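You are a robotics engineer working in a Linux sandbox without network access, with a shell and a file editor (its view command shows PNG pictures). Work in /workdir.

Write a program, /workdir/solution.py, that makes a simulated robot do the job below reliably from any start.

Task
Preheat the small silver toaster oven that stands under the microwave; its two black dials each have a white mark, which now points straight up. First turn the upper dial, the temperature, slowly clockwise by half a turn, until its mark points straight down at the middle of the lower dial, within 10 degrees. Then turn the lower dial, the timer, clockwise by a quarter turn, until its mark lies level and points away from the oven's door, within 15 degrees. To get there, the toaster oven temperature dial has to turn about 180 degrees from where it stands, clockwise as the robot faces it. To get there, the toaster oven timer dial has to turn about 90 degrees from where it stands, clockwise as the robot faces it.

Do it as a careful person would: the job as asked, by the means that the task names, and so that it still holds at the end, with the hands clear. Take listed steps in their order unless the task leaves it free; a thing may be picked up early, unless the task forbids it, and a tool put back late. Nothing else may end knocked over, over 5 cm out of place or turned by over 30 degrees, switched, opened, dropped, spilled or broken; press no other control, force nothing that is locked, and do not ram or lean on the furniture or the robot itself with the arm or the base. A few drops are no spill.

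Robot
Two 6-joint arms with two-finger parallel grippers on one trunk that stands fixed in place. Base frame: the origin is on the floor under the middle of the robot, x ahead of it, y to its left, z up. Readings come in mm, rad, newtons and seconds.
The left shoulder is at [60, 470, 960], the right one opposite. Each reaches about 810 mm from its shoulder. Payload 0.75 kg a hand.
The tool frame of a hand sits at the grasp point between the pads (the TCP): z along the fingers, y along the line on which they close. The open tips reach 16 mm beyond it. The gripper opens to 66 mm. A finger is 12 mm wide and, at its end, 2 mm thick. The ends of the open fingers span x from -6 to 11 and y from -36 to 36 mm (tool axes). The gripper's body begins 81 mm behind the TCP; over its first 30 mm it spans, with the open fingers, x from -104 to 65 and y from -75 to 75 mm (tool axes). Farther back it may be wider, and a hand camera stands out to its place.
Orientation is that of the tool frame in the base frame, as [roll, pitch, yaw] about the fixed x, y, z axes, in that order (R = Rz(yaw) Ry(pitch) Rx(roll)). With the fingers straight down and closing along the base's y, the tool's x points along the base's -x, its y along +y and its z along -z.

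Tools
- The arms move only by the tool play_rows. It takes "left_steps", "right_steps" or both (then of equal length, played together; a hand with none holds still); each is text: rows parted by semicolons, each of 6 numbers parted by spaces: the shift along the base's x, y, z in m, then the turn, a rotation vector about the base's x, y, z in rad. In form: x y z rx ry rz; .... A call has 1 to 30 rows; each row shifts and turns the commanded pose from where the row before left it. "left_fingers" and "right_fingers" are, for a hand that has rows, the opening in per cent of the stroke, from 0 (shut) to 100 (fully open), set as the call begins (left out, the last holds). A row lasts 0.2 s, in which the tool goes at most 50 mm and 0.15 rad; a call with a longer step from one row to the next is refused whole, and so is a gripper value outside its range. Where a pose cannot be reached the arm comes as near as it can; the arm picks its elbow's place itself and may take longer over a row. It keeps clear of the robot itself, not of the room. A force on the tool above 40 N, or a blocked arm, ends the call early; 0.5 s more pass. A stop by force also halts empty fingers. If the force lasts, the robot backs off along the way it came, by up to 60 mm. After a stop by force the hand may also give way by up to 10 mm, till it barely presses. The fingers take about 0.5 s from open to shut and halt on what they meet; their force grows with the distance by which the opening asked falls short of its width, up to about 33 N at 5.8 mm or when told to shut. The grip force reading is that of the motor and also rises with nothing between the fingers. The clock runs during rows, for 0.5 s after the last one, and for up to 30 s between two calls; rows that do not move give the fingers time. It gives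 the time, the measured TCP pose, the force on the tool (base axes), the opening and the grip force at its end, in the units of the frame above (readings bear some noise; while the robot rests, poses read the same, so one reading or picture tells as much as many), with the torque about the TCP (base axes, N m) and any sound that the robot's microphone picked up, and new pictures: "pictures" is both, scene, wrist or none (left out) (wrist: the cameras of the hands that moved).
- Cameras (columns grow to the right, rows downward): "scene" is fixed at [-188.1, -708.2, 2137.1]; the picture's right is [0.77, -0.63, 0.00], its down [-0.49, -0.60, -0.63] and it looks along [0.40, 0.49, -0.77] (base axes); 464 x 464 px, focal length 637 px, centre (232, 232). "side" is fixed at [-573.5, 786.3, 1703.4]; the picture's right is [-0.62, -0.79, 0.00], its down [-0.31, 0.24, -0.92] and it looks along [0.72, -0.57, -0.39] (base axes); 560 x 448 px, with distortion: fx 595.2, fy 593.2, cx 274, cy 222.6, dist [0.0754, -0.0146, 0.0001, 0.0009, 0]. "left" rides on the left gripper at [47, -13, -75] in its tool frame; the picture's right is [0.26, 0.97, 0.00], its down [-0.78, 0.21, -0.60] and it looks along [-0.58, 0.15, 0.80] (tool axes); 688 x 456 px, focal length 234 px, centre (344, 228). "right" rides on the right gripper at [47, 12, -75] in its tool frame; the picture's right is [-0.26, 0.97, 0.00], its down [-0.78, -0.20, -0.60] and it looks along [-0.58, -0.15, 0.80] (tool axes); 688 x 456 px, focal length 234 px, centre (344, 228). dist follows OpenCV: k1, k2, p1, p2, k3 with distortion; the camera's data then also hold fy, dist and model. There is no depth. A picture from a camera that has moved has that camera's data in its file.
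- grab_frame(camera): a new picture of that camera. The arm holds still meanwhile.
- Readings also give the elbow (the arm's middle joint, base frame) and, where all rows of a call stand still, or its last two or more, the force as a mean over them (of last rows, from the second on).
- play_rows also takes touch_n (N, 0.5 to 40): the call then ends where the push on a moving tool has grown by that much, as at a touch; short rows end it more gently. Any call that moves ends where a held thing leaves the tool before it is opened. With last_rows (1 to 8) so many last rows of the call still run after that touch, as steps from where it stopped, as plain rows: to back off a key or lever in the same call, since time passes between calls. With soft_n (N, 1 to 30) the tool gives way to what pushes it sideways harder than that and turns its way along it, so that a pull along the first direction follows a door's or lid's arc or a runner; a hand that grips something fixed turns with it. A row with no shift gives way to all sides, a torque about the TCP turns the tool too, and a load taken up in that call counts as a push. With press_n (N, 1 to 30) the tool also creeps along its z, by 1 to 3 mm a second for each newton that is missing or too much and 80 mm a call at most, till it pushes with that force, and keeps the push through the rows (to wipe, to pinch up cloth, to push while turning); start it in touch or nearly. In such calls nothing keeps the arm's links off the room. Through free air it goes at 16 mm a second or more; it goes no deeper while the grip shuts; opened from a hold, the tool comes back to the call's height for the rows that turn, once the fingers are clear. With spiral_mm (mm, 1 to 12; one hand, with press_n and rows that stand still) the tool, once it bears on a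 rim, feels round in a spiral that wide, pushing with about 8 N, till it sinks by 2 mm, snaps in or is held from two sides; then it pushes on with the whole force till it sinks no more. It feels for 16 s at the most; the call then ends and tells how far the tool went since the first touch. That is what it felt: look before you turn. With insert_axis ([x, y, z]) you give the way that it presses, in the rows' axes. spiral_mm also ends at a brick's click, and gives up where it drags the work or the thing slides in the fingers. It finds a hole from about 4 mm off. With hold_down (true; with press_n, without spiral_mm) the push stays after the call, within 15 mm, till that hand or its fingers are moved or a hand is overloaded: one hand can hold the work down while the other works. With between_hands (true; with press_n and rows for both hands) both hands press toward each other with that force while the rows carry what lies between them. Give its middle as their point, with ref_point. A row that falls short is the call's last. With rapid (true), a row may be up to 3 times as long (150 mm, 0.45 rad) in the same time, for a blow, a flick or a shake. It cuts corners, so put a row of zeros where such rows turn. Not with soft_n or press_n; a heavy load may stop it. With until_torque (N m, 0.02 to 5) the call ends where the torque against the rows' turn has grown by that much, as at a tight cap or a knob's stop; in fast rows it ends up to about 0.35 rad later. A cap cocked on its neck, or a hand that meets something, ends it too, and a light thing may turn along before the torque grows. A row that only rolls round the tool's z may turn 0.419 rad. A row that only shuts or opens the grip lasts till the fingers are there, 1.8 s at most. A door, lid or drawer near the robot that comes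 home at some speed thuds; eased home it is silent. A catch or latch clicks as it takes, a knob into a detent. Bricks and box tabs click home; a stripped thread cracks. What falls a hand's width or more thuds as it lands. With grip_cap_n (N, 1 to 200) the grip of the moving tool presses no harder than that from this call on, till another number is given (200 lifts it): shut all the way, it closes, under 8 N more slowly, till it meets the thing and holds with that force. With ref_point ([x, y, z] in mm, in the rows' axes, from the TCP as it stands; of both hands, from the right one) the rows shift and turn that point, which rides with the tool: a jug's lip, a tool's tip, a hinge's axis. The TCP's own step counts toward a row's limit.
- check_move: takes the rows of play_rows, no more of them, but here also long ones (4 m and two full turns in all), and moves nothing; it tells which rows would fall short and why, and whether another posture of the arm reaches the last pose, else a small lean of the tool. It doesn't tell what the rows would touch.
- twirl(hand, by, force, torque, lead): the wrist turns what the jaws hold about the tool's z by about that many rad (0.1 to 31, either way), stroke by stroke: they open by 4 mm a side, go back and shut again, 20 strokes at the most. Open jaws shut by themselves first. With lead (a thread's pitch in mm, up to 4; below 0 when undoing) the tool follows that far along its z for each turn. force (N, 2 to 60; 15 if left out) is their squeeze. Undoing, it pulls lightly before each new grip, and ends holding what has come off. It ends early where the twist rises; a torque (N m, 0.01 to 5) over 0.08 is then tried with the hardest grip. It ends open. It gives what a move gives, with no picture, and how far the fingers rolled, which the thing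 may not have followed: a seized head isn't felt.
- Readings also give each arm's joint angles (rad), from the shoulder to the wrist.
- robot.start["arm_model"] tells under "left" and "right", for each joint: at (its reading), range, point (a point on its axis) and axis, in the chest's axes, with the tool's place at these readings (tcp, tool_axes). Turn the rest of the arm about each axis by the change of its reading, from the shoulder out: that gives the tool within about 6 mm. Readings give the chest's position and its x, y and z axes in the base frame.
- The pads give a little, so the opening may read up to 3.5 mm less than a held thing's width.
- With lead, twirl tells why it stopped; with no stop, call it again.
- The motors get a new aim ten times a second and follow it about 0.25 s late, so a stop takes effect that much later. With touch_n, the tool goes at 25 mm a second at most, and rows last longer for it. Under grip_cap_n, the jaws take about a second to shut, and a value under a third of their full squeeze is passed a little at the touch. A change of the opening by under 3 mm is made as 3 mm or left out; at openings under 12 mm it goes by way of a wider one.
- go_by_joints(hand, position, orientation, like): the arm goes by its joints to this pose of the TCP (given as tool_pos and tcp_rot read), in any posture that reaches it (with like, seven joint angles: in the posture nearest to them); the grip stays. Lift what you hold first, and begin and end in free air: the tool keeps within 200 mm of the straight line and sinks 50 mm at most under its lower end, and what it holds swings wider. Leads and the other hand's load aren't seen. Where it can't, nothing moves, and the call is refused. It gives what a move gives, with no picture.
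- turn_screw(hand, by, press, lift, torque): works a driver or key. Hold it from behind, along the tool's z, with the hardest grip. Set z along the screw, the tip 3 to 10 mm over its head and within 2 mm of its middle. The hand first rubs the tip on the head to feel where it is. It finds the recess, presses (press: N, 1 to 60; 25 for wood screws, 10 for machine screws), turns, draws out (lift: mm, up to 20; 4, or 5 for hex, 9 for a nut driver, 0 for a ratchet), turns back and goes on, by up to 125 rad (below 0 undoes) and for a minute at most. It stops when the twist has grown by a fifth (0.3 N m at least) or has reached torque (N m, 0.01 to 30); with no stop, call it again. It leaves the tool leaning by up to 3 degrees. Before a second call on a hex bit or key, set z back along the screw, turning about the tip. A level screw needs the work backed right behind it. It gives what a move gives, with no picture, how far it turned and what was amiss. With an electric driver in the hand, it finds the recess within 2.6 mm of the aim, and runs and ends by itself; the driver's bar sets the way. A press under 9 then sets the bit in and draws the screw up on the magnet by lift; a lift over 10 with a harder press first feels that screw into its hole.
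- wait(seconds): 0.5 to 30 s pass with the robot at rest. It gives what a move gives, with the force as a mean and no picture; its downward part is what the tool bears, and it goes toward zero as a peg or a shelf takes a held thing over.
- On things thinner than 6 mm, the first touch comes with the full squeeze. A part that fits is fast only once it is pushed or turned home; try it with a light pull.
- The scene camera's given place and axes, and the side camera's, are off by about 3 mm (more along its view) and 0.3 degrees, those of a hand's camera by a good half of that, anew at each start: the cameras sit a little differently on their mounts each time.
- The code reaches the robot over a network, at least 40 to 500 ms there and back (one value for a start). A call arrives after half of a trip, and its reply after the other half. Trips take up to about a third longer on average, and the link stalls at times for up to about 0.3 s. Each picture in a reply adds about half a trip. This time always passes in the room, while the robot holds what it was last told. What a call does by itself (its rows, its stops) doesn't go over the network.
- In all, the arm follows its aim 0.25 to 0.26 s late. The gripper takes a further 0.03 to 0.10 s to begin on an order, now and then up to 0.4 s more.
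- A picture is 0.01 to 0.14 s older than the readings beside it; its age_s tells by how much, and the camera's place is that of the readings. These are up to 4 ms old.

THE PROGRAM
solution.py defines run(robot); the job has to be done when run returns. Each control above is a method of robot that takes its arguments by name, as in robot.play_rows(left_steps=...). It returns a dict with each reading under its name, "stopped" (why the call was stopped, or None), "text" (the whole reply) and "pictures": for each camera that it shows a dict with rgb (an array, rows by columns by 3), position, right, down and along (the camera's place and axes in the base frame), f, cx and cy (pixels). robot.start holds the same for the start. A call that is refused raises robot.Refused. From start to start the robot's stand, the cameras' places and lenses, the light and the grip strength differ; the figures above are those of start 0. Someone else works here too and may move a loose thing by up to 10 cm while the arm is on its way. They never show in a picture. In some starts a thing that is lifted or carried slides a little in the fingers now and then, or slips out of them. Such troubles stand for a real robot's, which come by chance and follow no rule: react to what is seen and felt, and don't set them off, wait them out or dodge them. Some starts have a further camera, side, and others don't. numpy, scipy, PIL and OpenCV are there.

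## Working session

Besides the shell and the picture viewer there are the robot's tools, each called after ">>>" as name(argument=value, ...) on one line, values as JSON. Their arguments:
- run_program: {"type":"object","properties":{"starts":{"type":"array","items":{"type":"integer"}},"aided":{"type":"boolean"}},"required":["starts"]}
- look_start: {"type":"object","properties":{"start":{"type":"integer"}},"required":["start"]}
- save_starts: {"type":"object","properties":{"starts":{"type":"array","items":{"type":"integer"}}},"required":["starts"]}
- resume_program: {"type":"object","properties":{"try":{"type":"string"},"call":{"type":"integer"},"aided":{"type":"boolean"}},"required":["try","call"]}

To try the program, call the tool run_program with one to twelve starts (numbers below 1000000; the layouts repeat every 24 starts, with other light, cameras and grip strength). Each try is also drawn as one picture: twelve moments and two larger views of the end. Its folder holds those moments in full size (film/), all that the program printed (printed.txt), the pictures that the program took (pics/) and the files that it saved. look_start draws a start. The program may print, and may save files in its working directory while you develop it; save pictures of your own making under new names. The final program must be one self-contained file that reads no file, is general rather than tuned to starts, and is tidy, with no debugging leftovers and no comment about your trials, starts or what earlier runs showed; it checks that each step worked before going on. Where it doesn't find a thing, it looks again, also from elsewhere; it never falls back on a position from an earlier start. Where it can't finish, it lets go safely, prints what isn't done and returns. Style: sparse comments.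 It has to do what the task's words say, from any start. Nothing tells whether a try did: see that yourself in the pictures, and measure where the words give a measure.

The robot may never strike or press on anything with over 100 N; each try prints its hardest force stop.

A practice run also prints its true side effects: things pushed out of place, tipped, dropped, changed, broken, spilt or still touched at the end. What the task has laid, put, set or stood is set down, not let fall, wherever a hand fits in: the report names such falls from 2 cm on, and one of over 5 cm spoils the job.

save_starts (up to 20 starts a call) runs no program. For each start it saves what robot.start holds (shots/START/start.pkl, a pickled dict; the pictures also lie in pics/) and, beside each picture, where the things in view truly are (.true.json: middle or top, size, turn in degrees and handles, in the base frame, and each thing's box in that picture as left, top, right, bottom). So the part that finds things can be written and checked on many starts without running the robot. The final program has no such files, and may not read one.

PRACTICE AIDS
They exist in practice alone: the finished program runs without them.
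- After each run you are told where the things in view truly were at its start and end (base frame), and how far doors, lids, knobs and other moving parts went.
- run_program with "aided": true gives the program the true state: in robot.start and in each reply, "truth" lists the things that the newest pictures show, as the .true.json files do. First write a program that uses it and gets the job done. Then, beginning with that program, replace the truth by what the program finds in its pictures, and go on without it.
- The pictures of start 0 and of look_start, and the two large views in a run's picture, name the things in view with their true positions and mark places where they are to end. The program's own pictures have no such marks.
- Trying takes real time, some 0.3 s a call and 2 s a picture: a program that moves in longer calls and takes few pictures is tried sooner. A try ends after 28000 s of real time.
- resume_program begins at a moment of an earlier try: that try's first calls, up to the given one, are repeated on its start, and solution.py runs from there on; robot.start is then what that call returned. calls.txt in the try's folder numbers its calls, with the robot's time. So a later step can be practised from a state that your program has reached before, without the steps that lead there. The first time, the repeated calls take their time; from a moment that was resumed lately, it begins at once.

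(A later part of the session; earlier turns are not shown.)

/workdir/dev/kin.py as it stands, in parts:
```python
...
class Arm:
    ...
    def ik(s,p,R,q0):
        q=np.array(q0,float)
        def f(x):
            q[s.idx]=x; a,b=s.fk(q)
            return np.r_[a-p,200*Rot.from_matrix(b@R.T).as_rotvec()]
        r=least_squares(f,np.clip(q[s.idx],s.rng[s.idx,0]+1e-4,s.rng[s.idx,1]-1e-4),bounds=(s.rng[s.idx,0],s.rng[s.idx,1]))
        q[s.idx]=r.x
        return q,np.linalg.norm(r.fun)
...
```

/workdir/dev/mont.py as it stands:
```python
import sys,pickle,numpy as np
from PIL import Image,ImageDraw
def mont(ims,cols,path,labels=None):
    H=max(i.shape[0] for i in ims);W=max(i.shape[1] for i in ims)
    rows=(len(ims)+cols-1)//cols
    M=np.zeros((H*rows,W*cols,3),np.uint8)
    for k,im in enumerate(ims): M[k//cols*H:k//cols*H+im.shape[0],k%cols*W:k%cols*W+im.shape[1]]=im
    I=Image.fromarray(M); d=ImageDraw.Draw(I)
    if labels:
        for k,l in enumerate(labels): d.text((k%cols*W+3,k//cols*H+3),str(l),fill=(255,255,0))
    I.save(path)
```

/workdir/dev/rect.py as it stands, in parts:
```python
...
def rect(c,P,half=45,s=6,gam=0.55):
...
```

>>> run_program(starts=[0,1,2,3,4,5], aided=true)

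```text
start 0: the program ran to its end; ended at 67 s after 28 calls; force stops 0; side effects: none; picture: runs/004_start0/film.png
truly, at the start (base frame, mm): toaster oven temperature dial middle [473.0, 44.0, 1127.0], turned to 0.0 degrees (shut 0.0, open 270.0); toaster oven timer dial middle [473.0, 44.0, 1013.0], turned to 0.0 degrees (shut 0.0, open 270.0); copier ink door middle [276.0, 611.0, 1009.0], turned to 0.0 degrees (shut 0.0, open 105.0); ink cartridge middle [345.0, 610.0, 1003.0], turned -90.0 degrees; copier scan key middle [280.0, 705.0, 1102.0], slid to -0.0 (shut 0.0, open 2.0); copier stop key middle [269.0, 705.0, 1070.0], slid to -0.0 (shut 0.0, open 2.0); toaster oven door middle [487.0, 279.0, 1069.0], turned to -0.0 degrees (shut 0.0, open 88.0); copier clean key middle [269.0, 750.0, 1070.0], slid to -0.0 (shut 0.0, open 2.0); copier middle [468.0, 790.0, 1019.0], turned -90.0 degrees; copier paper drawer middle [417.0, 790.0, 933.0], slid to 0.0 (shut 0.0, open 280.0); copier lid middle [484.0, 836.0, 1164.0], turned to -0.0 degrees (shut 0.0, open 43.0); microwave door middle [456.0, 291.0, 1506.0], turned to 0.0 degrees (shut 0.0, open 100.0); microwave turntable middle [626.0, 283.0, 1398.0], turned to 0.0 degrees (shut 0.0, open 90.0)
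truly, at the end (base frame, mm): toaster oven temperature dial middle [473.0, 44.0, 1127.0], turned to 0.0 degrees (shut 0.0, open 270.0); toaster oven timer dial middle [473.0, 44.0, 1013.0], turned to 0.0 degrees (shut 0.0, open 270.0); microwave start button middle [440.0, 20.0, 1401.0], slid to -0.0 (shut 0.0, open 2.0); microwave stop button middle [440.0, 64.0, 1401.0], slid to -0.0 (shut 0.0, open 2.0); toaster oven door middle [487.0, 279.0, 1069.0], turned to -0.0 degrees (shut 0.0, open 88.0); microwave time dial middle [431.0, 42.0, 1512.0], turned to 0.0 degrees (shut 0.0, open 330.0); toaster oven plug middle [808.0, -45.0, 1100.0], turned -90.0 degrees; microwave turntable middle [626.0, 283.0, 1398.0], turned to 0.0 degrees (shut 0.0, open 90.0)
truly, parts that move: toaster oven temperature dial turns from 0 (shut) to 270 (open) degrees: 0 at the start, 0 to 0 on the way, 0 at the end; toaster oven timer dial turns from 0 (shut) to 270 (open) degrees: 0 at the start, 0 to 0 on the way, 0 at the end; copier ink door turns from 0 (shut) to 105 (open) degrees: 0 at the start, 0 to 0 on the way, 0 at the end; copier scan key slides from 0 (shut) to 2 (open) mm: -0 at the start, -0 to -0 on the way, -0 at the end; copier stop key slides from 0 (shut) to 2 (open) mm: -0 at the start, -0 to -0 on the way, -0 at the end; toaster oven door turns from 0 (shut) to 88 (open) degrees: -0 at the start, -0 to -0 on the way, -0 at the end; copier clean key slides from 0 (shut) to 2 (open) mm: -0 at the start, -0 to -0 on the way, -0 at the end; copier paper drawer slides from 0 (shut) to 280 (open) mm: 0 at the start, 0 to 0 on the way, 0 at the end

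start 1: the program ran to its end; ended at 76 s after 28 calls; force stops 0; side effects: none; picture: runs/004_start1/film.png
truly, at the start (base frame, mm): toaster oven temperature dial middle [573.0, -6.0, 1127.0], turned to 0.0 degrees (shut 0.0, open 270.0); toaster oven timer dial middle [573.0, -6.0, 1013.0], turned to 0.0 degrees (shut 0.0, open 270.0); copier ink door middle [376.0, 561.0, 1009.0], turned to 0.0 degrees (shut 0.0, open 105.0); copier scan key middle [380.0, 655.0, 1102.0], slid to -0.0 (shut 0.0, open 2.0); ink cartridge middle [445.0, 560.0, 1003.0], turned -90.0 degrees; toaster oven door middle [587.0, 229.0, 1069.0], turned to -0.0 degrees (shut 0.0, open 88.0); copier paper drawer middle [517.0, 740.0, 933.0], slid to 0.0 (shut 0.0, open 280.0); copier middle [568.0, 740.0, 1019.0], turned -90.0 degrees; copier lid middle [584.0, 786.0, 1164.0], turned to -0.0 degrees (shut 0.0, open 43.0)
truly, at the end (base frame, mm): toaster oven temperature dial middle [573.0, -6.0, 1127.0], turned to 0.0 degrees (shut 0.0, open 270.0); toaster oven timer dial middle [573.0, -6.0, 1013.0], turned to 0.0 degrees (shut 0.0, open 270.0); microwave start button middle [540.0, -30.0, 1401.0], slid to -0.0 (shut 0.0, open 2.0); microwave stop button middle [540.0, 14.0, 1401.0], slid to -0.0 (shut 0.0, open 2.0); toaster oven door middle [587.0, 229.0, 1069.0], turned to -0.0 degrees (shut 0.0, open 88.0); microwave time dial middle [531.0, -8.0, 1512.0], turned to 0.0 degrees (shut 0.0, open 330.0); microwave turntable middle [726.0, 233.0, 1398.0], turned to 0.0 degrees (shut 0.0, open 90.0); toaster oven cord middle [879.0, -87.0, 962.0]
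truly, parts that move: toaster oven temperature dial turns from 0 (shut) to 270 (open) degrees: 0 at the start, 0 to 0 on the way, 0 at the end; toaster oven timer dial turns from 0 (shut) to 270 (open) degrees: 0 at the start, 0 to 0 on the way, 0 at the end; copier ink door turns from 0 (shut) to 105 (open) degrees: 0 at the start, 0 to 0 on the way, 0 at the end; copier scan key slides from 0 (shut) to 2 (open) mm: -0 at the start, -0 to -0 on the way, -0 at the end; toaster oven door turns from 0 (shut) to 88 (open) degrees: -0 at the start, -0 to -0 on the way, -0 at the end; copier paper drawer slides from 0 (shut) to 280 (open) mm: 0 at the start, 0 to 0 on the way, 0 at the end; copier lid turns from 0 (shut) to 43 (open) degrees: -0 at the start, -0 to -0 on the way, -0 at the end; microwave stop button slides from 0 (shut) to 2 (open) mm: -0 at the start, -0 to -0 on the way, -0 at the end

start 2: the program ran to its end; ended at 62 s after 28 calls; force stops 0; side effects: none; picture: runs/004_start2/film.png
truly, at the start (base frame, mm): toaster oven temperature dial middle [523.0, 44.0, 1127.0], turned to 0.0 degrees (shut 0.0, open 270.0); toaster oven timer dial middle [523.0, 44.0, 1013.0], turned to 0.0 degrees (shut 0.0, open 270.0); copier ink door middle [326.0, 611.0, 1009.0], turned to 0.0 degrees (shut 0.0, open 105.0); copier scan key middle [330.0, 705.0, 1102.0], slid to -0.0 (shut 0.0, open 2.0); copier stop key middle [319.0, 705.0, 1070.0], slid to -0.0 (shut 0.0, open 2.0); copier copy key middle [330.0, 750.0, 1102.0], slid to -0.0 (shut 0.0, open 2.0); copier clean key middle [319.0, 750.0, 1070.0], slid to -0.0 (shut 0.0, open 2.0); toaster oven door middle [537.0, 279.0, 1069.0], turned to -0.0 degrees (shut 0.0, open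 88.0); copier paper drawer middle [467.0, 790.0, 933.0], slid to 0.0 (shut 0.0, open 280.0); copier middle [518.0, 790.0, 1019.0], turned -90.0 degrees; copier lid middle [534.0, 836.0, 1164.0], turned to -0.0 degrees (shut 0.0, open 43.0); microwave door middle [506.0, 291.0, 1506.0], turned to 0.0 degrees (shut 0.0, open 100.0)
truly, at the end (base frame, mm): toaster oven temperature dial middle [523.0, 44.0, 1127.0], turned to 0.0 degrees (shut 0.0, open 270.0); toaster oven timer dial middle [523.0, 44.0, 1013.0], turned to 0.0 degrees (shut 0.0, open 270.0); microwave start button middle [490.0, 20.0, 1401.0], slid to -0.0 (shut 0.0, open 2.0); microwave stop button middle [490.0, 64.0, 1401.0], slid to -0.0 (shut 0.0, open 2.0); toaster oven door middle [537.0, 279.0, 1069.0], turned to -0.0 degrees (shut 0.0, open 88.0); microwave time dial middle [481.0, 42.0, 1512.0], turned to 0.0 degrees (shut 0.0, open 330.0); toaster oven plug middle [858.0, -45.0, 1100.0], turned -90.0 degrees; microwave turntable middle [676.0, 283.0, 1398.0], turned to 0.0 degrees (shut 0.0, open 90.0); microwave door middle [506.0, 291.0, 1506.0], turned to 0.0 degrees (shut 0.0, open 100.0); toaster oven cord middle [829.0, -37.0, 962.0]
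truly, parts that move: toaster oven temperature dial turns from 0 (shut) to 270 (open) degrees: 0 at the start, 0 to 0 on the way, 0 at the end; toaster oven timer dial turns from 0 (shut) to 270 (open) degrees: 0 at the start, 0 to 0 on the way, 0 at the end; copier ink door turns from 0 (shut) to 105 (open) degrees: 0 at the start, 0 to 0 on the way, 0 at the end; copier scan key slides from 0 (shut) to 2 (open) mm: -0 at the start, -0 to -0 on the way, -0 at the end; copier stop key slides from 0 (shut) to 2 (open) mm: -0 at the start, -0 to -0 on the way, -0 at the end; copier copy key slides from 0 (shut) to 2 (open) mm: -0 at the start, -0 to -0 on the way, -0 at the end; copier clean key slides from 0 (shut) to 2 (open) mm: -0 at the start, -0 to -0 on the way, -0 at the end; toaster oven door turns from 0 (shut) to 88 (open) degrees: -0 at the start, -0 to -0 on the way, -0 at the end

start 3: the program ran to its end; ended at 67 s after 28 calls; force stops 0; side effects: none; picture: runs/004_start3/film.png
truly, at the start (base frame, mm): toaster oven temperature dial middle [473.0, 44.0, 1127.0], turned to 0.0 degrees (shut 0.0, open 270.0); toaster oven timer dial middle [473.0, 44.0, 1013.0], turned to 0.0 degrees (shut 0.0, open 270.0); copier ink door middle [276.0, 611.0, 1009.0], turned to 0.0 degrees (shut 0.0, open 105.0); ink cartridge middle [345.0, 610.0, 1003.0], turned -90.0 degrees; copier scan key middle [280.0, 705.0, 1102.0], slid to -0.0 (shut 0.0, open 2.0); copier stop key middle [269.0, 705.0, 1070.0], slid to -0.0 (shut 0.0, open 2.0); copier copy key middle [280.0, 750.0, 1102.0], slid to -0.0 (shut 0.0, open 2.0); toaster oven door middle [487.0, 279.0, 1069.0], turned to -0.0 degrees (shut 0.0, open 88.0); copier clean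 key middle [269.0, 750.0, 1070.0], slid to -0.0 (shut 0.0, open 2.0); copier middle [468.0, 790.0, 1019.0], turned -90.0 degrees; copier lid middle [484.0, 836.0, 1164.0], turned to -0.0 degrees (shut 0.0, open 43.0); copier paper drawer middle [417.0, 790.0, 933.0], slid to 0.0 (shut 0.0, open 280.0); microwave door middle [456.0, 291.0, 1506.0], turned to 0.0 degrees (shut 0.0, open 100.0); microwave turntable middle [626.0, 283.0, 1398.0], turned to 0.0 degrees (shut 0.0, open 90.0)
truly, at the end (base frame, mm): toaster oven temperature dial middle [473.0, 44.0, 1127.0], turned to 0.0 degrees (shut 0.0, open 270.0); toaster oven timer dial middle [473.0, 44.0, 1013.0], turned to 0.0 degrees (shut 0.0, open 270.0); microwave start button middle [440.0, 20.0, 1401.0], slid to -0.0 (shut 0.0, open 2.0); microwave stop button middle [440.0, 64.0, 1401.0], slid to -0.0 (shut 0.0, open 2.0); toaster oven door middle [487.0, 279.0, 1069.0], turned to -0.0 degrees (shut 0.0, open 88.0); microwave time dial middle [431.0, 42.0, 1512.0], turned to 0.0 degrees (shut 0.0, open 330.0); microwave turntable middle [626.0, 283.0, 1398.0], turned to 0.0 degrees (shut 0.0, open 90.0); microwave door middle [456.0, 291.0, 1506.0], turned to 0.0 degrees (shut 0.0, open 100.0)
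truly, parts that move: toaster oven temperature dial turns from 0 (shut) to 270 (open) degrees: 0 at the start, 0 to 0 on the way, 0 at the end; toaster oven timer dial turns from 0 (shut) to 270 (open) degrees: 0 at the start, 0 to 0 on the way, 0 at the end; copier ink door turns from 0 (shut) to 105 (open) degrees: 0 at the start, 0 to 0 on the way, 0 at the end; copier scan key slides from 0 (shut) to 2 (open) mm: -0 at the start, -0 to -0 on the way, -0 at the end; copier stop key slides from 0 (shut) to 2 (open) mm: -0 at the start, -0 to -0 on the way, -0 at the end; copier copy key slides from 0 (shut) to 2 (open) mm: -0 at the start, -0 to -0 on the way, -0 at the end; toaster oven door turns from 0 (shut) to 88 (open) degrees: -0 at the start, -0 to -0 on the way, -0 at the end; copier clean key slides from 0 (shut) to 2 (open) mm: -0 at the start, -0 to -0 on the way, -0 at the end

start 4: the program ran to its end; ended at 62 s after 28 calls; force stops 0; side effects: none; picture: runs/004_start4/film.png
truly, at the start (base frame, mm): toaster oven temperature dial middle [573.0, -6.0, 1127.0], turned to 0.0 degrees (shut 0.0, open 270.0); toaster oven timer dial middle [573.0, -6.0, 1013.0], turned to 0.0 degrees (shut 0.0, open 270.0); copier ink door middle [376.0, 561.0, 1009.0], turned to 0.0 degrees (shut 0.0, open 105.0); ink cartridge middle [445.0, 560.0, 1003.0], turned -90.0 degrees; copier copy key middle [380.0, 700.0, 1102.0], slid to -0.0 (shut 0.0, open 2.0); toaster oven door middle [587.0, 229.0, 1069.0], turned to -0.0 degrees (shut 0.0, open 88.0); copier paper drawer middle [517.0, 740.0, 933.0], slid to 0.0 (shut 0.0, open 280.0); copier middle [568.0, 740.0, 1019.0], turned -90.0 degrees; copier lid middle [584.0, 786.0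, 1164.0], turned to -0.0 degrees (shut 0.0, open 43.0); paper stack middle [560.0, 740.0, 929.0], turned -90.0 degrees
truly, at the end (base frame, mm): toaster oven temperature dial middle [573.0, -6.0, 1127.0], turned to 0.0 degrees (shut 0.0, open 270.0); toaster oven timer dial middle [573.0, -6.0, 1013.0], turned to 0.0 degrees (shut 0.0, open 270.0); toaster oven door middle [587.0, 229.0, 1069.0], turned to -0.0 degrees (shut 0.0, open 88.0); microwave start button middle [540.0, -30.0, 1401.0], slid to -0.0 (shut 0.0, open 2.0); microwave stop button middle [540.0, 14.0, 1401.0], slid to -0.0 (shut 0.0, open 2.0); microwave time dial middle [531.0, -8.0, 1512.0], turned to 0.0 degrees (shut 0.0, open 330.0); microwave turntable middle [726.0, 233.0, 1398.0], turned to 0.0 degrees (shut 0.0, open 90.0)
truly, parts that move: toaster oven temperature dial turns from 0 (shut) to 270 (open) degrees: 0 at the start, 0 to 0 on the way, 0 at the end; toaster oven timer dial turns from 0 (shut) to 270 (open) degrees: 0 at the start, 0 to 0 on the way, 0 at the end; copier ink door turns from 0 (shut) to 105 (open) degrees: 0 at the start, 0 to 0 on the way, 0 at the end; copier copy key slides from 0 (shut) to 2 (open) mm: -0 at the start, -0 to -0 on the way, -0 at the end; toaster oven door turns from 0 (shut) to 88 (open) degrees: -0 at the start, -0 to -0 on the way, -0 at the end; copier paper drawer slides from 0 (shut) to 280 (open) mm: 0 at the start, 0 to 0 on the way, 0 at the end; copier lid turns from 0 (shut) to 43 (open) degrees: -0 at the start, -0 to -0 on the way, -0 at the end; freezer door turns from 0 (shut) to 105 (open) degrees: 0 at the start, 0 to 0 on the way, 0 at the end

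start 5: the program ran to its end; ended at 63 s after 28 calls; force stops 0; side effects: none; picture: runs/004_start5/film.png
truly, at the start (base frame, mm): toaster oven temperature dial middle [573.0, -6.0, 1127.0], turned to 0.0 degrees (shut 0.0, open 270.0); toaster oven timer dial middle [573.0, -6.0, 1013.0], turned to 0.0 degrees (shut 0.0, open 270.0); copier ink door middle [376.0, 561.0, 1009.0], turned to 0.0 degrees (shut 0.0, open 105.0); ink cartridge middle [445.0, 560.0, 1003.0], turned -90.0 degrees; toaster oven door middle [587.0, 229.0, 1069.0], turned to -0.0 degrees (shut 0.0, open 88.0); copier paper drawer middle [517.0, 740.0, 933.0], slid to 0.0 (shut 0.0, open 280.0); copier middle [568.0, 740.0, 1019.0], turned -90.0 degrees; copier lid middle [584.0, 786.0, 1164.0], turned to -0.0 degrees (shut 0.0, open 43.0)
truly, at the end (base frame, mm): toaster oven temperature dial middle [573.0, -6.0, 1127.0], turned to 0.0 degrees (shut 0.0, open 270.0); toaster oven timer dial middle [573.0, -6.0, 1013.0], turned to 0.0 degrees (shut 0.0, open 270.0); toaster oven door middle [587.0, 229.0, 1069.0], turned to -0.0 degrees (shut 0.0, open 88.0); microwave stop button middle [540.0, 14.0, 1401.0], slid to -0.0 (shut 0.0, open 2.0); microwave start button middle [540.0, -30.0, 1401.0], slid to -0.0 (shut 0.0, open 2.0); toaster oven plug middle [908.0, -95.0, 1100.0], turned -90.0 degrees; microwave turntable middle [726.0, 233.0, 1398.0], turned to 0.0 degrees (shut 0.0, open 90.0); toaster oven cord middle [879.0, -87.0, 962.0]; microwave door middle [556.0, 241.0, 1506.0], turned to 0.0 degrees (shut 0.0, open 100.0)
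truly, parts that move: toaster oven temperature dial turns from 0 (shut) to 270 (open) degrees: 0 at the start, 0 to 0 on the way, 0 at the end; toaster oven timer dial turns from 0 (shut) to 270 (open) degrees: 0 at the start, 0 to 0 on the way, 0 at the end; copier ink door turns from 0 (shut) to 105 (open) degrees: 0 at the start, 0 to 0 on the way, 0 at the end; toaster oven door turns from 0 (shut) to 88 (open) degrees: -0 at the start, -0 to -0 on the way, -0 at the end; copier paper drawer slides from 0 (shut) to 280 (open) mm: 0 at the start, 0 to 0 on the way, 0 at the end; copier lid turns from 0 (shut) to 43 (open) degrees: -0 at the start, -0 to -0 on the way, -0 at the end; freezer door turns from 0 (shut) to 105 (open) degrees: 0 at the start, 0 to 0 on the way, 0 at the end; microwave stop button slides from 0 (shut) to 2 (open) mm: -0 at the start, -0 to -0 on the way, -0 at the end
```

```bash
cd /workdir; cat > dev/an2.py <<'EOF'
import sys; sys.path.insert(0,'dev')
from kin import *
np.set_printoptions(precision=2,suppress=True,linewidth=220,formatter={'float':lambda v:'%6.2f'%v})
for k in sys.argv[1:]:
    s,L=pickle.load(open(f'runs/004_start{k}/log.pkl','rb'))
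    A=Arm(s['arm_model']['left'])
    qp=np.array(s['left_joint angles'])
    for tag,p,R,o in L:
        q=np.array(o['left_joint angles'])
        qc,e=A.ik(p,R,q)
        print('%9s'%tag,'e',(o['left_tool_pos']-p),'q-qc',np.degrees(q-qc)[A.idx],'dq',np.degrees(q-qp)[A.idx],'F',np.array(o['left_wrist_force']).round().astype(int),'el',round(np.degrees(q[3])))
        qp=q
    print()
EOF
python3 dev/an2.py 0 1 2 4
python3 - <<'EOF'
import sys; sys.path.insert(0,'/workdir/dev')
from rect import *
import os; os.chdir('/workdir')
ims=[];lab=[]
for k in range(6):
    s,L=pickle.load(open(f'runs/004_start{k}/log.pkl','rb'))
    tr={t['name']:t for t in s['truth']}
    up=np.array(tr['toaster oven temperature dial']['pivot']); lo=np.array(tr['toaster oven timer dial']['pivot'])
    for tag,p,R,o in L:
        if o['pictures']:
            ims.append(rect(o['pictures']['left'],lo if tag[:2] in('fa','lo') else up,half=55,s=2)); lab.append(f'{k} {tag}')
mont(ims,9,'pics/a.png',lab)
EOF
```

```text
          e [ -0.50   0.20   2.20] q-qc [  0.08  -0.04  -0.23  -0.14   0.48  -0.03] dq [ 84.68  -1.09  45.38 -92.30 -23.20 115.97] F [2 0 6] el 136
      far e [  1.60   1.60  -2.30] q-qc [ -0.18   0.28   0.59  -0.58   0.18   0.14] dq [  2.29  45.09 -35.87   0.34   2.18   8.19] F [ 1 14  2] el 100
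          e [ -2.10   2.70  -2.60] q-qc [  0.25   0.09   0.67  -0.10   0.80  -0.10] dq [ -7.91   2.81  -1.20  -4.53  -6.07   1.95] F [-4 14  3] el 99
    lo100 e [ -2.60   2.40  -2.90] q-qc [  0.23   0.14   0.73  -0.08   0.82   0.24] dq [ -5.10   1.49  -2.52  -2.81  -4.24  -0.23] F [-5 15  2] el 97
     lo60 e [ -1.10   3.10  -4.70] q-qc [  0.08   0.26   0.84  -0.31   0.59   0.60] dq [ -4.98   2.12  -3.50  -2.69  -4.47  -0.52] F [-8 16  2] el 93
     lo40 e [ -0.70   1.50  -4.50] q-qc [  0.09   0.43   0.46  -0.23   0.58   0.21] dq [ -2.29   1.38  -2.58  -0.97  -2.12  -0.97] F [-8 14  2] el 91
          e [  1.80  -4.00 -20.80] q-qc [ -0.01   2.87  -0.42  -0.49   0.36   0.37] dq [  4.58  -1.38   2.58   2.58   3.61  -1.03] F [  8 -18  -6] el 93
  lo80r90 e [  0.80  -2.10 -20.70] q-qc [ -0.13   1.80   0.57   0.04  -0.69  -0.24] dq [ -0.11  -1.03   0.97   0.52  -0.97 -90.58] F [ 3 -8 -7] el 94
          e [  4.30  -6.70 -24.50] q-qc [ -0.23   2.63   0.49  -0.61  -0.25  -0.18] dq [  2.35  -8.77  -8.19   5.39   0.46  71.51] F [ 1  1 -7] el 86
     up70 e [  0.70  -0.20  -5.80] q-qc [ -0.01   0.53   0.41  -0.29   0.15  -0.15] dq [ -3.44   0.40  -0.97  -1.20  -2.98   2.01] F [-8 17 -2] el 85
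     up40 e [  1.00  -0.70  -6.30] q-qc [ -0.02   0.61   0.30  -0.29   0.13   0.21] dq [ -3.50   2.18  -3.44  -0.57  -3.50  -0.57] F [-7 14 -2] el 81
          e [  2.90  -7.10 -20.40] q-qc [ -0.13   1.87   0.22   0.40  -0.88  -0.07] dq [  4.58  -2.18   2.41   2.29   3.50 -91.73] F [  5 -11  -3] el 84
 up80r180 e [  1.70  -5.20 -19.10] q-qc [ -0.01   1.79  -0.42   1.68  -0.15  -1.40] dq [  0.11  -0.11  -0.57   1.20   0.69 -91.27] F [ 0  6 -7] el 83
 up45r180 e [ -0.90  -0.40  -3.80] q-qc [  0.10   0.08  -0.37   1.65  -0.18  -1.47] dq [ -4.01   1.38  -1.83  -1.60  -3.90   1.60] F [-3  3  2] el 81
       fr e [  3.60  -8.10 -19.60] q-qc [ -0.16   2.44  -0.96   1.12  -0.53  -1.34] dq [  6.30  -1.09   4.81   0.80   6.13   1.55] F [  8 -19  -1] el 86
       fr e [  2.40  -4.70 -10.30] q-qc [ -0.16   1.11  -0.98   1.41  -0.78  -1.36] dq [  0.00  -0.11   2.12  -0.63   0.06   3.44] F [  4 -11   3] el 88
       fr e [  1.80  -3.40  -8.10] q-qc [ -0.16   0.78  -0.79   1.46  -0.75  -1.29] dq [  0.00   0.00   0.69  -0.17   0.11   0.92] F [ 4 -8  3] el 89
       fr e [  2.50  -5.30 -23.20] q-qc [ -0.05   2.15   0.07   1.12  -0.36  -1.11] dq [  0.11  -0.17  -1.78   0.80   0.00  -4.13] F [ 0  0 -8] el 87
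       fr e [  2.30  -6.40 -24.90] q-qc [ -0.05   2.35   0.08   1.15  -0.10  -0.89] dq [  0.00  -0.80  -2.41   0.97   0.00  -3.32] F [ 0  0 -8] el 85
       fr e [  2.00  -6.70 -25.10] q-qc [  0.06   2.40   0.10   1.13  -0.04  -0.85] dq [  0.11  -0.17  -0.63   0.23   0.00  -0.86] F [ 0 -1 -9] el 84
       fr e [  1.10  -7.60 -18.90] q-qc [  0.19   2.17  -0.74   1.48  -0.01  -1.24] dq [ -0.63  -3.84   4.53  -0.34  -0.57   1.49] F [  5 -19   0] el 89
       fr e [  1.50  -8.30 -17.50] q-qc [  0.21   2.25  -1.05   1.59  -0.08  -1.38] dq [ -0.17  -0.80   0.97  -0.06  -0.23   0.29] F [  5 -18   0] el 90
       fr e [  0.80   0.60  -5.20] q-qc [ -0.16  -0.01   0.33   1.13  -0.45  -0.85] dq [  0.57   2.23  -5.27   0.40   0.40  -1.78] F [-4 17 -3] el 85
       fr e [  0.00   0.20  -5.30] q-qc [  0.00  -0.07   0.30   1.13  -0.36  -0.74] dq [  0.34   0.86  -1.43   0.17   0.23  -0.40] F [-3 17 -4] el 83
       fr e [ -1.40   0.50  -4.50] q-qc [  0.19  -0.11   0.29   1.32  -0.07  -0.92] dq [ -1.03   0.52  -0.86   0.00  -0.92  -0.40] F [-7 17 -4] el 82
       fr e [ -1.20  -0.50  -5.00] q-qc [  0.15   0.00   0.04   1.37  -0.11  -1.07] dq [ -0.40   0.29  -0.52   0.00  -0.40  -0.23] F [-6 17 -4] el 82
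       fr e [  1.80  -3.30  -7.20] q-qc [ -0.11   0.73  -0.56   1.13  -0.47  -1.15] dq [  1.32   0.00   0.52   0.00   1.20   0.23] F [ 3 -8  4] el 82
     wait e [  1.10  -2.90  -8.60] q-qc [  0.00   0.73  -0.28   1.13  -0.36  -1.15] dq [  0.11   0.00   0.29   0.00   0.11   0.00] F [ 2 -3  0] el 83

          e [ -0.70   1.20   1.80] q-qc [  0.18  -0.25  -0.13   0.10   0.24  -0.32] dq [ 84.80  -1.32  45.49 -92.07 -23.43 115.68] F [2 2 5] el 136
      far e [  1.30   0.90  -3.50] q-qc [ -0.19   0.25   0.41  -0.39   0.07   0.00] dq [  2.46  53.40 -50.42   0.69   2.41   2.18] F [ 0 17  1] el 86
          e [ -2.70   1.00  -6.00] q-qc [  0.27   0.43   0.50   0.12   0.66   0.34] dq [-18.16   7.73 -10.20  -7.68 -16.21  -0.86] F [-8 18  3] el 76
    lo100 e [ -1.70   1.50  -6.80] q-qc [  0.10   0.34   0.63  -0.05   0.61   0.31] dq [ -4.24   2.98  -5.67  -1.03  -4.18  -2.23] F [-10  18   1] el 70
     lo60 e [ -1.90   0.30  -7.80] q-qc [  0.25   0.54   0.59  -0.22   0.57   0.50] dq [ -3.67   4.13  -7.51  -0.17  -4.18  -2.98] F [-13  20   3] el 63
     lo40 e [ -1.40  -0.20  -8.40] q-qc [  0.17   0.63   0.46  -0.49   0.53   0.49] dq [ -1.89   2.46  -4.70   0.17  -2.12  -2.12] F [-14  21   2] el 58
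          e [  3.30  -3.90 -30.10] q-qc [ -0.14   3.17  -0.68  -0.34  -0.07  -0.15] dq [  3.38  -3.09   6.59   0.52   3.21   1.03] F [ 13 -21  -6] el 64
  lo80r90 e [  0.60  -1.90 -31.30] q-qc [ -0.14   2.05   1.14  -0.15  -0.71   0.64] dq [  0.00  -1.09   1.78   0.17  -0.57 -89.21] F [  9 -17  -6] el 66
          e [  4.20  -6.60 -34.20] q-qc [ -0.07   2.65   1.05  -0.47  -0.20  -0.06] dq [  2.01  -6.82  -8.88   7.85   0.86  71.22] F [ 1 -1 -7] el 57
     up70 e [ -0.30  -0.20  -7.80] q-qc [  0.01   0.22   1.16  -0.49   0.10   0.20] dq [ -2.81   1.43  -3.90  -0.11  -2.58   0.17] F [-14  22  -4] el 53
     up40 e [ -1.20  -1.80  -6.70] q-qc [  0.17   0.31   0.73  -0.52   0.17   0.12] dq [ -2.58   4.70  -8.82   2.06  -2.69  -4.41] F [-17  26  -5] el 45
          e [  4.30  -8.60 -30.60] q-qc [ -0.14   2.43   0.39   0.40  -0.87   0.12] dq [  3.38  -3.90   7.73  -0.29   2.69 -87.61] F [ 12 -20   0] el 52
 up80r180 e [  3.60  -6.80 -29.10] q-qc [ -0.02   2.23   0.03   1.51  -0.42  -1.11] dq [  0.11  -0.23  -0.29   1.03   0.40 -91.16] F [ 0  0 -6] el 52
 up45r180 e [ -1.80  -1.20  -9.00] q-qc [  0.18   0.08   0.71   1.08   0.19  -0.69] dq [ -3.04   3.04  -5.84   0.29  -2.64  -1.09] F [-16  25  -4] el 46
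       fr e [  2.80  -7.70 -30.80] q-qc [  0.04   2.60  -0.28   1.35  -0.48  -1.22] dq [  5.04  -4.81  12.20  -2.52   4.64   5.96] F [ 13 -26   0] el 58
       fr e [  1.90  -6.40 -21.10] q-qc [  0.04   1.99  -0.76   1.55  -0.62  -1.50] dq [  0.00   0.00   2.29  -1.38   0.06   3.44] F [  9 -18   1] el 61
       fr e [  2.00  -5.80 -19.10] q-qc [  0.04   1.80  -0.76   1.52  -0.68  -1.54] dq [  0.00   0.00   0.63  -0.40   0.00   0.86] F [  7 -16   2] el 61
       fr e [  2.70  -6.90 -31.50] q-qc [  0.04   2.37   0.23   1.18  -0.42  -0.99] dq [  0.00  -0.23  -2.41   1.60   0.00  -4.07] F [ 0  3 -7] el 59
       fr e [  3.30  -8.60 -29.90] q-qc [  0.04   2.64  -0.41   1.28  -0.31  -1.45] dq [  0.00  -0.06  -3.90   1.78   0.00  -4.41] F [-1  3 -8] el 55
       fr e [  3.50  -8.70 -28.60] q-qc [  0.04   2.56  -0.54   1.36  -0.30  -1.51] dq [  0.00  -0.11  -1.03   0.52   0.00  -1.09] F [-2  4 -7] el 54
       fr e [  3.60  -9.30 -27.10] q-qc [  0.08   2.86  -1.14   1.69  -0.11  -1.85] dq [ -0.92  -4.30   7.33  -1.32  -0.69   3.38] F [ 10 -25   2] el 61
       fr e [  4.00  -8.70 -27.00] q-qc [  0.05   2.72  -0.93   1.68  -0.17  -1.76] dq [ -0.29  -1.20   2.01  -0.40  -0.29   0.92] F [ 11 -25   2] el 63
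       fr e [  0.30  -1.40  -6.50] q-qc [ -0.07   0.15   0.26   1.13  -0.36  -1.05] dq [  1.09   3.09  -8.54   1.49   0.92  -3.84] F [-10  23  -5] el 55
       fr e [  1.10  -0.70  -6.00] q-qc [ -0.13   0.09   0.20   1.20  -0.41  -1.08] dq [  0.17   1.20  -2.29   0.52   0.17  -1.09] F [-9 25 -6] el 52
       fr e [ -1.50  -1.20  -6.60] q-qc [  0.15   0.04   0.35   1.24   0.10  -1.09] dq [ -0.69   1.20  -2.06   0.52  -0.46  -1.09] F [-13  24  -5] el 50
       fr e [ -0.70  -1.60  -6.90] q-qc [  0.16   0.22  -0.09   1.26   0.15  -1.26] dq [ -0.29   0.57  -1.15   0.17  -0.23  -0.52] F [-12  23  -6] el 49
       fr e [  3.50  -7.00 -19.80] q-qc [ -0.13   1.98  -1.01   1.72  -0.41  -1.77] dq [  0.97   0.11   2.01  -0.17   0.69   0.92] F [ 11 -20   4] el 51
     wait e [  2.60  -6.20 -19.90] q-qc [ -0.02   1.81  -0.66   1.60  -0.30  -1.77] dq [  0.11  -0.17   0.34  -0.11   0.11   0.00] F [  6 -10   1] el 52

          e [  1.60   2.20   2.70] q-qc [ -0.51  -0.87   0.05  -0.14  -0.74  -0.91] dq [ 84.22  -1.89  45.66 -92.42 -24.29 115.22] F [3 1 5] el 136
      far e [  0.90   2.20  -4.20] q-qc [ -0.19   0.08   1.01  -0.41  -0.00   0.48] dq [  2.86  45.72 -35.75   0.52   3.21   9.40] F [ 1 15  2] el 101
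          e [ -1.30   1.00  -4.30] q-qc [  0.19   0.30   0.57  -0.24   0.38   0.03] dq [-14.27   5.10  -5.10  -8.31 -11.63   0.97] F [-6 15  3] el 96
    lo100 e [ -0.40   1.90  -2.30] q-qc [ -0.09  -0.06   0.60  -0.17   0.14   0.08] dq [ -5.04   1.78  -3.84  -2.29  -4.47  -0.92] F [-8 14  3] el 92
     lo60 e [ -1.70   1.60  -3.40] q-qc [  0.07  -0.06   0.73  -0.11   0.35   0.22] dq [ -4.30   2.69  -4.81  -1.78  -4.01  -1.26] F [-10  15   2] el 87
     lo40 e [ -3.10   1.80  -3.50] q-qc [  0.18  -0.15   1.06  -0.23   0.45   0.44] dq [ -2.01   1.49  -2.58  -0.80  -2.01  -0.69] F [-10  14   2] el 84
          e [  1.50  -2.20 -23.20] q-qc [ -0.11   2.31   0.23  -0.49  -0.08   0.37] dq [  4.01  -2.01   4.01   2.06   3.21  -0.63] F [ 10 -17  -6] el 88
  lo80r90 e [  0.90  -2.10 -23.40] q-qc [ -0.11   1.85   0.62   0.05  -0.83  -0.23] dq [  0.00  -0.46   0.40   0.52  -0.69 -90.58] F [ 4 -6 -7] el 89
          e [  3.10  -5.10 -27.00] q-qc [ -0.15   2.16   1.30  -0.70  -0.27   0.34] dq [  2.23  -9.11  -6.99   6.88   0.00  72.08] F [ 2  0 -7] el 82
     up70 e [ -1.40  -1.50  -4.30] q-qc [  0.19   0.31   0.42  -0.30   0.26  -0.02] dq [ -3.04   1.20  -2.81  -0.97  -2.64   1.20] F [-8 11  0] el 79
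     up40 e [ -1.50  -0.40  -6.10] q-qc [  0.18   0.13   0.92  -0.47   0.28   0.57] dq [ -3.21   2.58  -4.01  -0.17  -3.27  -0.97] F [-10  16  -2] el 75
          e [  4.60  -8.30 -24.80] q-qc [ -0.22   2.32   0.02   0.55  -1.19  -0.60] dq [  3.90  -2.06   3.09   2.18   2.75 -91.90] F [  8 -14  -2] el 78
 up80r180 e [  2.90  -4.50 -25.00] q-qc [  0.01   2.11  -0.00   1.53  -0.00  -1.15] dq [  0.23  -0.23   0.00   0.92   1.15 -90.53] F [ 0  1 -7] el 78
 up45r180 e [ -1.30   0.90  -7.20] q-qc [  0.18   0.07   0.19   1.85   0.18  -1.59] dq [ -3.61   1.72  -2.98  -0.92  -3.44   0.63] F [-10  16  -2] el 75
       fr e [  6.80  -7.20 -22.30] q-qc [ -0.48   2.79  -1.38   1.43  -0.65  -1.82] dq [  5.39  -1.89   5.90   0.00   5.33   2.18] F [ 10 -19   0] el 81
       fr e [  5.00  -3.50 -13.50] q-qc [ -0.37   1.55  -1.16   1.79  -0.63  -1.85] dq [  0.11  -0.11   2.41  -0.92   0.40   3.50] F [  6 -12   0] el 83
       fr e [  4.10  -2.60 -11.60] q-qc [ -0.26   1.24  -0.98   1.81  -0.62  -1.69] dq [  0.11   0.00   0.69  -0.29   0.11   1.03] F [ 5 -9  2] el 84
       fr e [  3.80  -5.20 -26.60] q-qc [ -0.14   2.56  -0.29   1.54  -0.13  -1.53] dq [  0.11  -0.11  -2.01   1.32   0.00  -4.24] F [ 0 -2 -9] el 82
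       fr e [  3.50  -4.80 -26.80] q-qc [ -0.08   2.39   0.02   1.47   0.18  -1.28] dq [  0.06  -1.09  -2.18   1.26   0.00  -3.38] F [ 1 -1 -9] el 80
       fr e [  3.50  -4.90 -27.30] q-qc [ -0.08   2.35   0.17   1.36   0.14  -1.04] dq [  0.00  -0.23  -0.52   0.23  -0.11  -0.69] F [ 1 -4 -7] el 79
       fr e [  2.50  -6.10 -21.50] q-qc [  0.09   2.27  -0.75   1.85   0.13  -1.58] dq [ -0.80  -3.67   4.58  -0.52  -0.80   1.60] F [  6 -19   0] el 84
       fr e [  2.40  -6.90 -20.10] q-qc [  0.18   2.23  -0.97   1.92   0.11  -1.79] dq [ -0.17  -0.92   1.09  -0.17  -0.23   0.29] F [  6 -20   0] el 85
       fr e [  0.60   0.60  -4.00] q-qc [ -0.08   0.06  -0.23   1.53  -0.15  -1.44] dq [  0.97   2.29  -6.07   0.86   0.74  -2.29] F [-6 18 -3] el 79
       fr e [  0.10   0.50  -4.00] q-qc [  0.03   0.05  -0.21   1.50  -0.17  -1.37] dq [  0.34   0.92  -1.43   0.23   0.17  -0.52] F [-6 18 -4] el 78
       fr e [ -1.00   0.20  -4.00] q-qc [  0.13   0.20  -0.25   1.55   0.29  -1.50] dq [ -1.03   0.92  -1.26   0.00  -0.69  -0.52] F [-8 15 -3] el 76
       fr e [ -1.50  -0.40  -5.40] q-qc [  0.30   0.24  -0.22   1.56   0.35  -1.37] dq [ -0.17   0.29  -0.34   0.00  -0.29   0.00] F [-9 16 -4] el 76
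       fr e [  1.90  -4.20  -9.60] q-qc [  0.03   1.26  -1.07   1.50  -0.05  -1.66] dq [  1.20   0.00   0.74   0.00   1.09   0.23] F [  5 -10   4] el 77
     wait e [  0.70  -3.90 -11.30] q-qc [  0.09   1.14  -0.67   1.62   0.06  -1.55] dq [  0.06  -0.11   0.40   0.11   0.11   0.11] F [ 4 -5  1] el 77

          e [ -1.60   1.40   1.80] q-qc [  0.35  -0.34  -0.14   0.27   0.47  -0.65] dq [ 85.20  -1.49  45.61 -92.13 -23.20 115.68] F [2 0 5] el 136
      far e [ -0.10   1.60  -2.90] q-qc [  0.05  -0.05   0.81  -0.28  -0.05  -0.02] dq [  2.52  53.17 -50.02   0.63   2.06   2.46] F [ 0 15  2] el 86
          e [ -1.40   1.50  -6.50] q-qc [  0.04   0.18   0.73   0.00   0.26   0.20] dq [-18.62   7.79 -10.37  -7.91 -16.50  -0.97] F [-7 16  3] el 76
    lo100 e [ -1.80   1.30  -8.20] q-qc [  0.10   0.31   0.80  -0.06   0.32   0.40] dq [ -4.01   3.21  -5.73  -0.92  -4.07  -2.01] F [-9 16  3] el 70
     lo60 e [ -2.00   2.90  -7.00] q-qc [  0.02  -0.28   1.69  -0.22   0.16   0.60] dq [ -3.90   3.32  -6.59  -0.17  -4.30  -2.98] F [-11  17   2] el 64
     lo40 e [ -2.10   1.50  -7.50] q-qc [  0.06  -0.08   1.56  -0.61   0.23   0.70] dq [ -1.78   2.58  -4.70   0.06  -2.01  -2.01] F [-13  18   2] el 59
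          e [  0.00  -1.80 -27.10] q-qc [  0.10   2.17   0.70  -0.34   0.03   0.00] dq [  3.72  -3.38   6.88   0.63   3.61   0.97] F [ 11 -19  -6] el 66
  lo80r90 e [ -1.00  -2.00 -29.20] q-qc [  0.09   1.77   1.34   0.09  -0.66   0.10] dq [  0.00  -0.40   0.63   0.40  -0.63 -89.90] F [ 3 -7 -6] el 66
          e [  3.00  -5.70 -32.20] q-qc [  0.04   2.36   1.34  -0.70   0.02   0.61] dq [  1.89  -6.82  -8.82   7.39   1.03  72.42] F [ 1  0 -8] el 58
     up70 e [ -1.70   0.30  -8.20] q-qc [  0.24  -0.03   1.45  -0.49   0.27   0.46] dq [ -2.69   1.49  -3.90   0.11  -2.64  -0.23] F [-12  20  -3] el 54
     up40 e [ -1.30  -1.00  -7.30] q-qc [  0.17   0.07   1.08  -0.52   0.22   0.33] dq [ -2.81   4.70  -8.77   2.06  -2.81  -4.47] F [-14  23  -5] el 45
          e [  3.50  -7.30 -29.00] q-qc [ -0.02   2.16   0.75   0.23  -0.70   0.04] dq [  3.50  -3.95   7.79  -0.46   2.81 -87.89] F [ 13 -24   0] el 53
 up80r180 e [  2.00  -4.40 -21.20] q-qc [ -0.02   1.65  -0.17   1.55   0.09  -1.43] dq [  0.00  -0.52  -0.92   1.26   0.74 -91.44] F [ 4 -5 -2] el 52
 up45r180 e [ -2.40  -1.90  -7.90] q-qc [  0.30   0.13   0.29   1.45   0.41  -1.29] dq [ -2.92   3.67  -6.07   0.63  -2.92  -1.38] F [-13  22  -4] el 46
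       fr e [  2.70  -9.30 -27.90] q-qc [  0.10   2.88  -1.46   1.97  -0.08  -2.06] dq [  4.98  -4.58  11.46  -2.29   4.81   5.73] F [ 12 -23   1] el 57
       fr e [  1.30  -6.60 -23.30] q-qc [  0.10   2.27  -1.02   2.05  -0.22  -2.11] dq [  0.00   0.00   3.21  -1.49   0.06   3.67] F [ 11 -20  -1] el 60
       fr e [  0.80  -5.50 -23.70] q-qc [  0.10   1.96  -0.56   1.91  -0.16  -1.69] dq [  0.00  -0.11   1.09  -0.52   0.11   1.32] F [  8 -16  -1] el 61
       fr e [  1.40  -6.00 -30.70] q-qc [  0.10   2.31   0.26   1.45   0.09  -1.37] dq [  0.00  -0.46  -2.58   1.49   0.00  -4.30] F [ 0 -1 -7] el 59
       fr e [  2.00  -7.60 -31.10] q-qc [  0.10   2.52  -0.09   1.38   0.20  -1.43] dq [  0.00  -0.11  -3.61   1.60   0.00  -4.01] F [ 0 -1 -7] el 55
       fr e [  2.20  -7.60 -30.80] q-qc [  0.10   2.55  -0.10   1.46   0.21  -1.43] dq [  0.00   0.00  -0.92   0.52   0.00  -1.03] F [-1  0 -6] el 54
       fr e [  1.90  -8.40 -26.20] q-qc [  0.20   2.57  -0.82   1.79   0.24  -1.83] dq [ -0.86  -4.58   7.22  -1.32  -0.86   3.32] F [  9 -22   2] el 62
       fr e [  1.90  -8.80 -25.60] q-qc [  0.22   2.48  -0.90   1.89   0.23  -1.85] dq [ -0.23  -1.15   1.72  -0.29  -0.23   0.80] F [ 10 -22   1] el 63
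       fr e [ -0.50  -1.00  -6.00] q-qc [  0.04   0.03   0.13   1.46  -0.07  -1.32] dq [  1.03   3.21  -8.71   1.60   0.80  -4.01] F [-9 22 -5] el 55
       fr e [ -0.30  -0.70  -6.10] q-qc [ -0.01   0.08   0.17   1.41  -0.01  -1.23] dq [  0.17   1.32  -2.18   0.40   0.29  -0.97] F [-8 22 -5] el 52
       fr e [ -2.40  -2.00  -6.30] q-qc [  0.27   0.32  -0.24   1.40   0.38  -1.47] dq [ -0.69   1.49  -2.64   0.46  -0.57  -1.32] F [-12  21  -5] el 50
       fr e [ -2.30  -2.00  -6.50] q-qc [  0.27   0.32  -0.22   1.47   0.38  -1.52] dq [ -0.29   0.40  -0.69   0.23  -0.29  -0.40] F [-12  22  -5] el 49
       fr e [  2.90  -6.30 -21.50] q-qc [ -0.01   1.97  -0.74   1.70  -0.01  -1.51] dq [  0.97   0.00   2.41  -0.40   0.86   1.43] F [  9 -17   3] el 52
     wait e [  1.80  -6.00 -21.00] q-qc [  0.10   1.80  -0.57   1.70   0.10  -1.51] dq [  0.11  -0.17   0.17   0.00   0.11   0.00] F [ 5 -8  1] el 52
```

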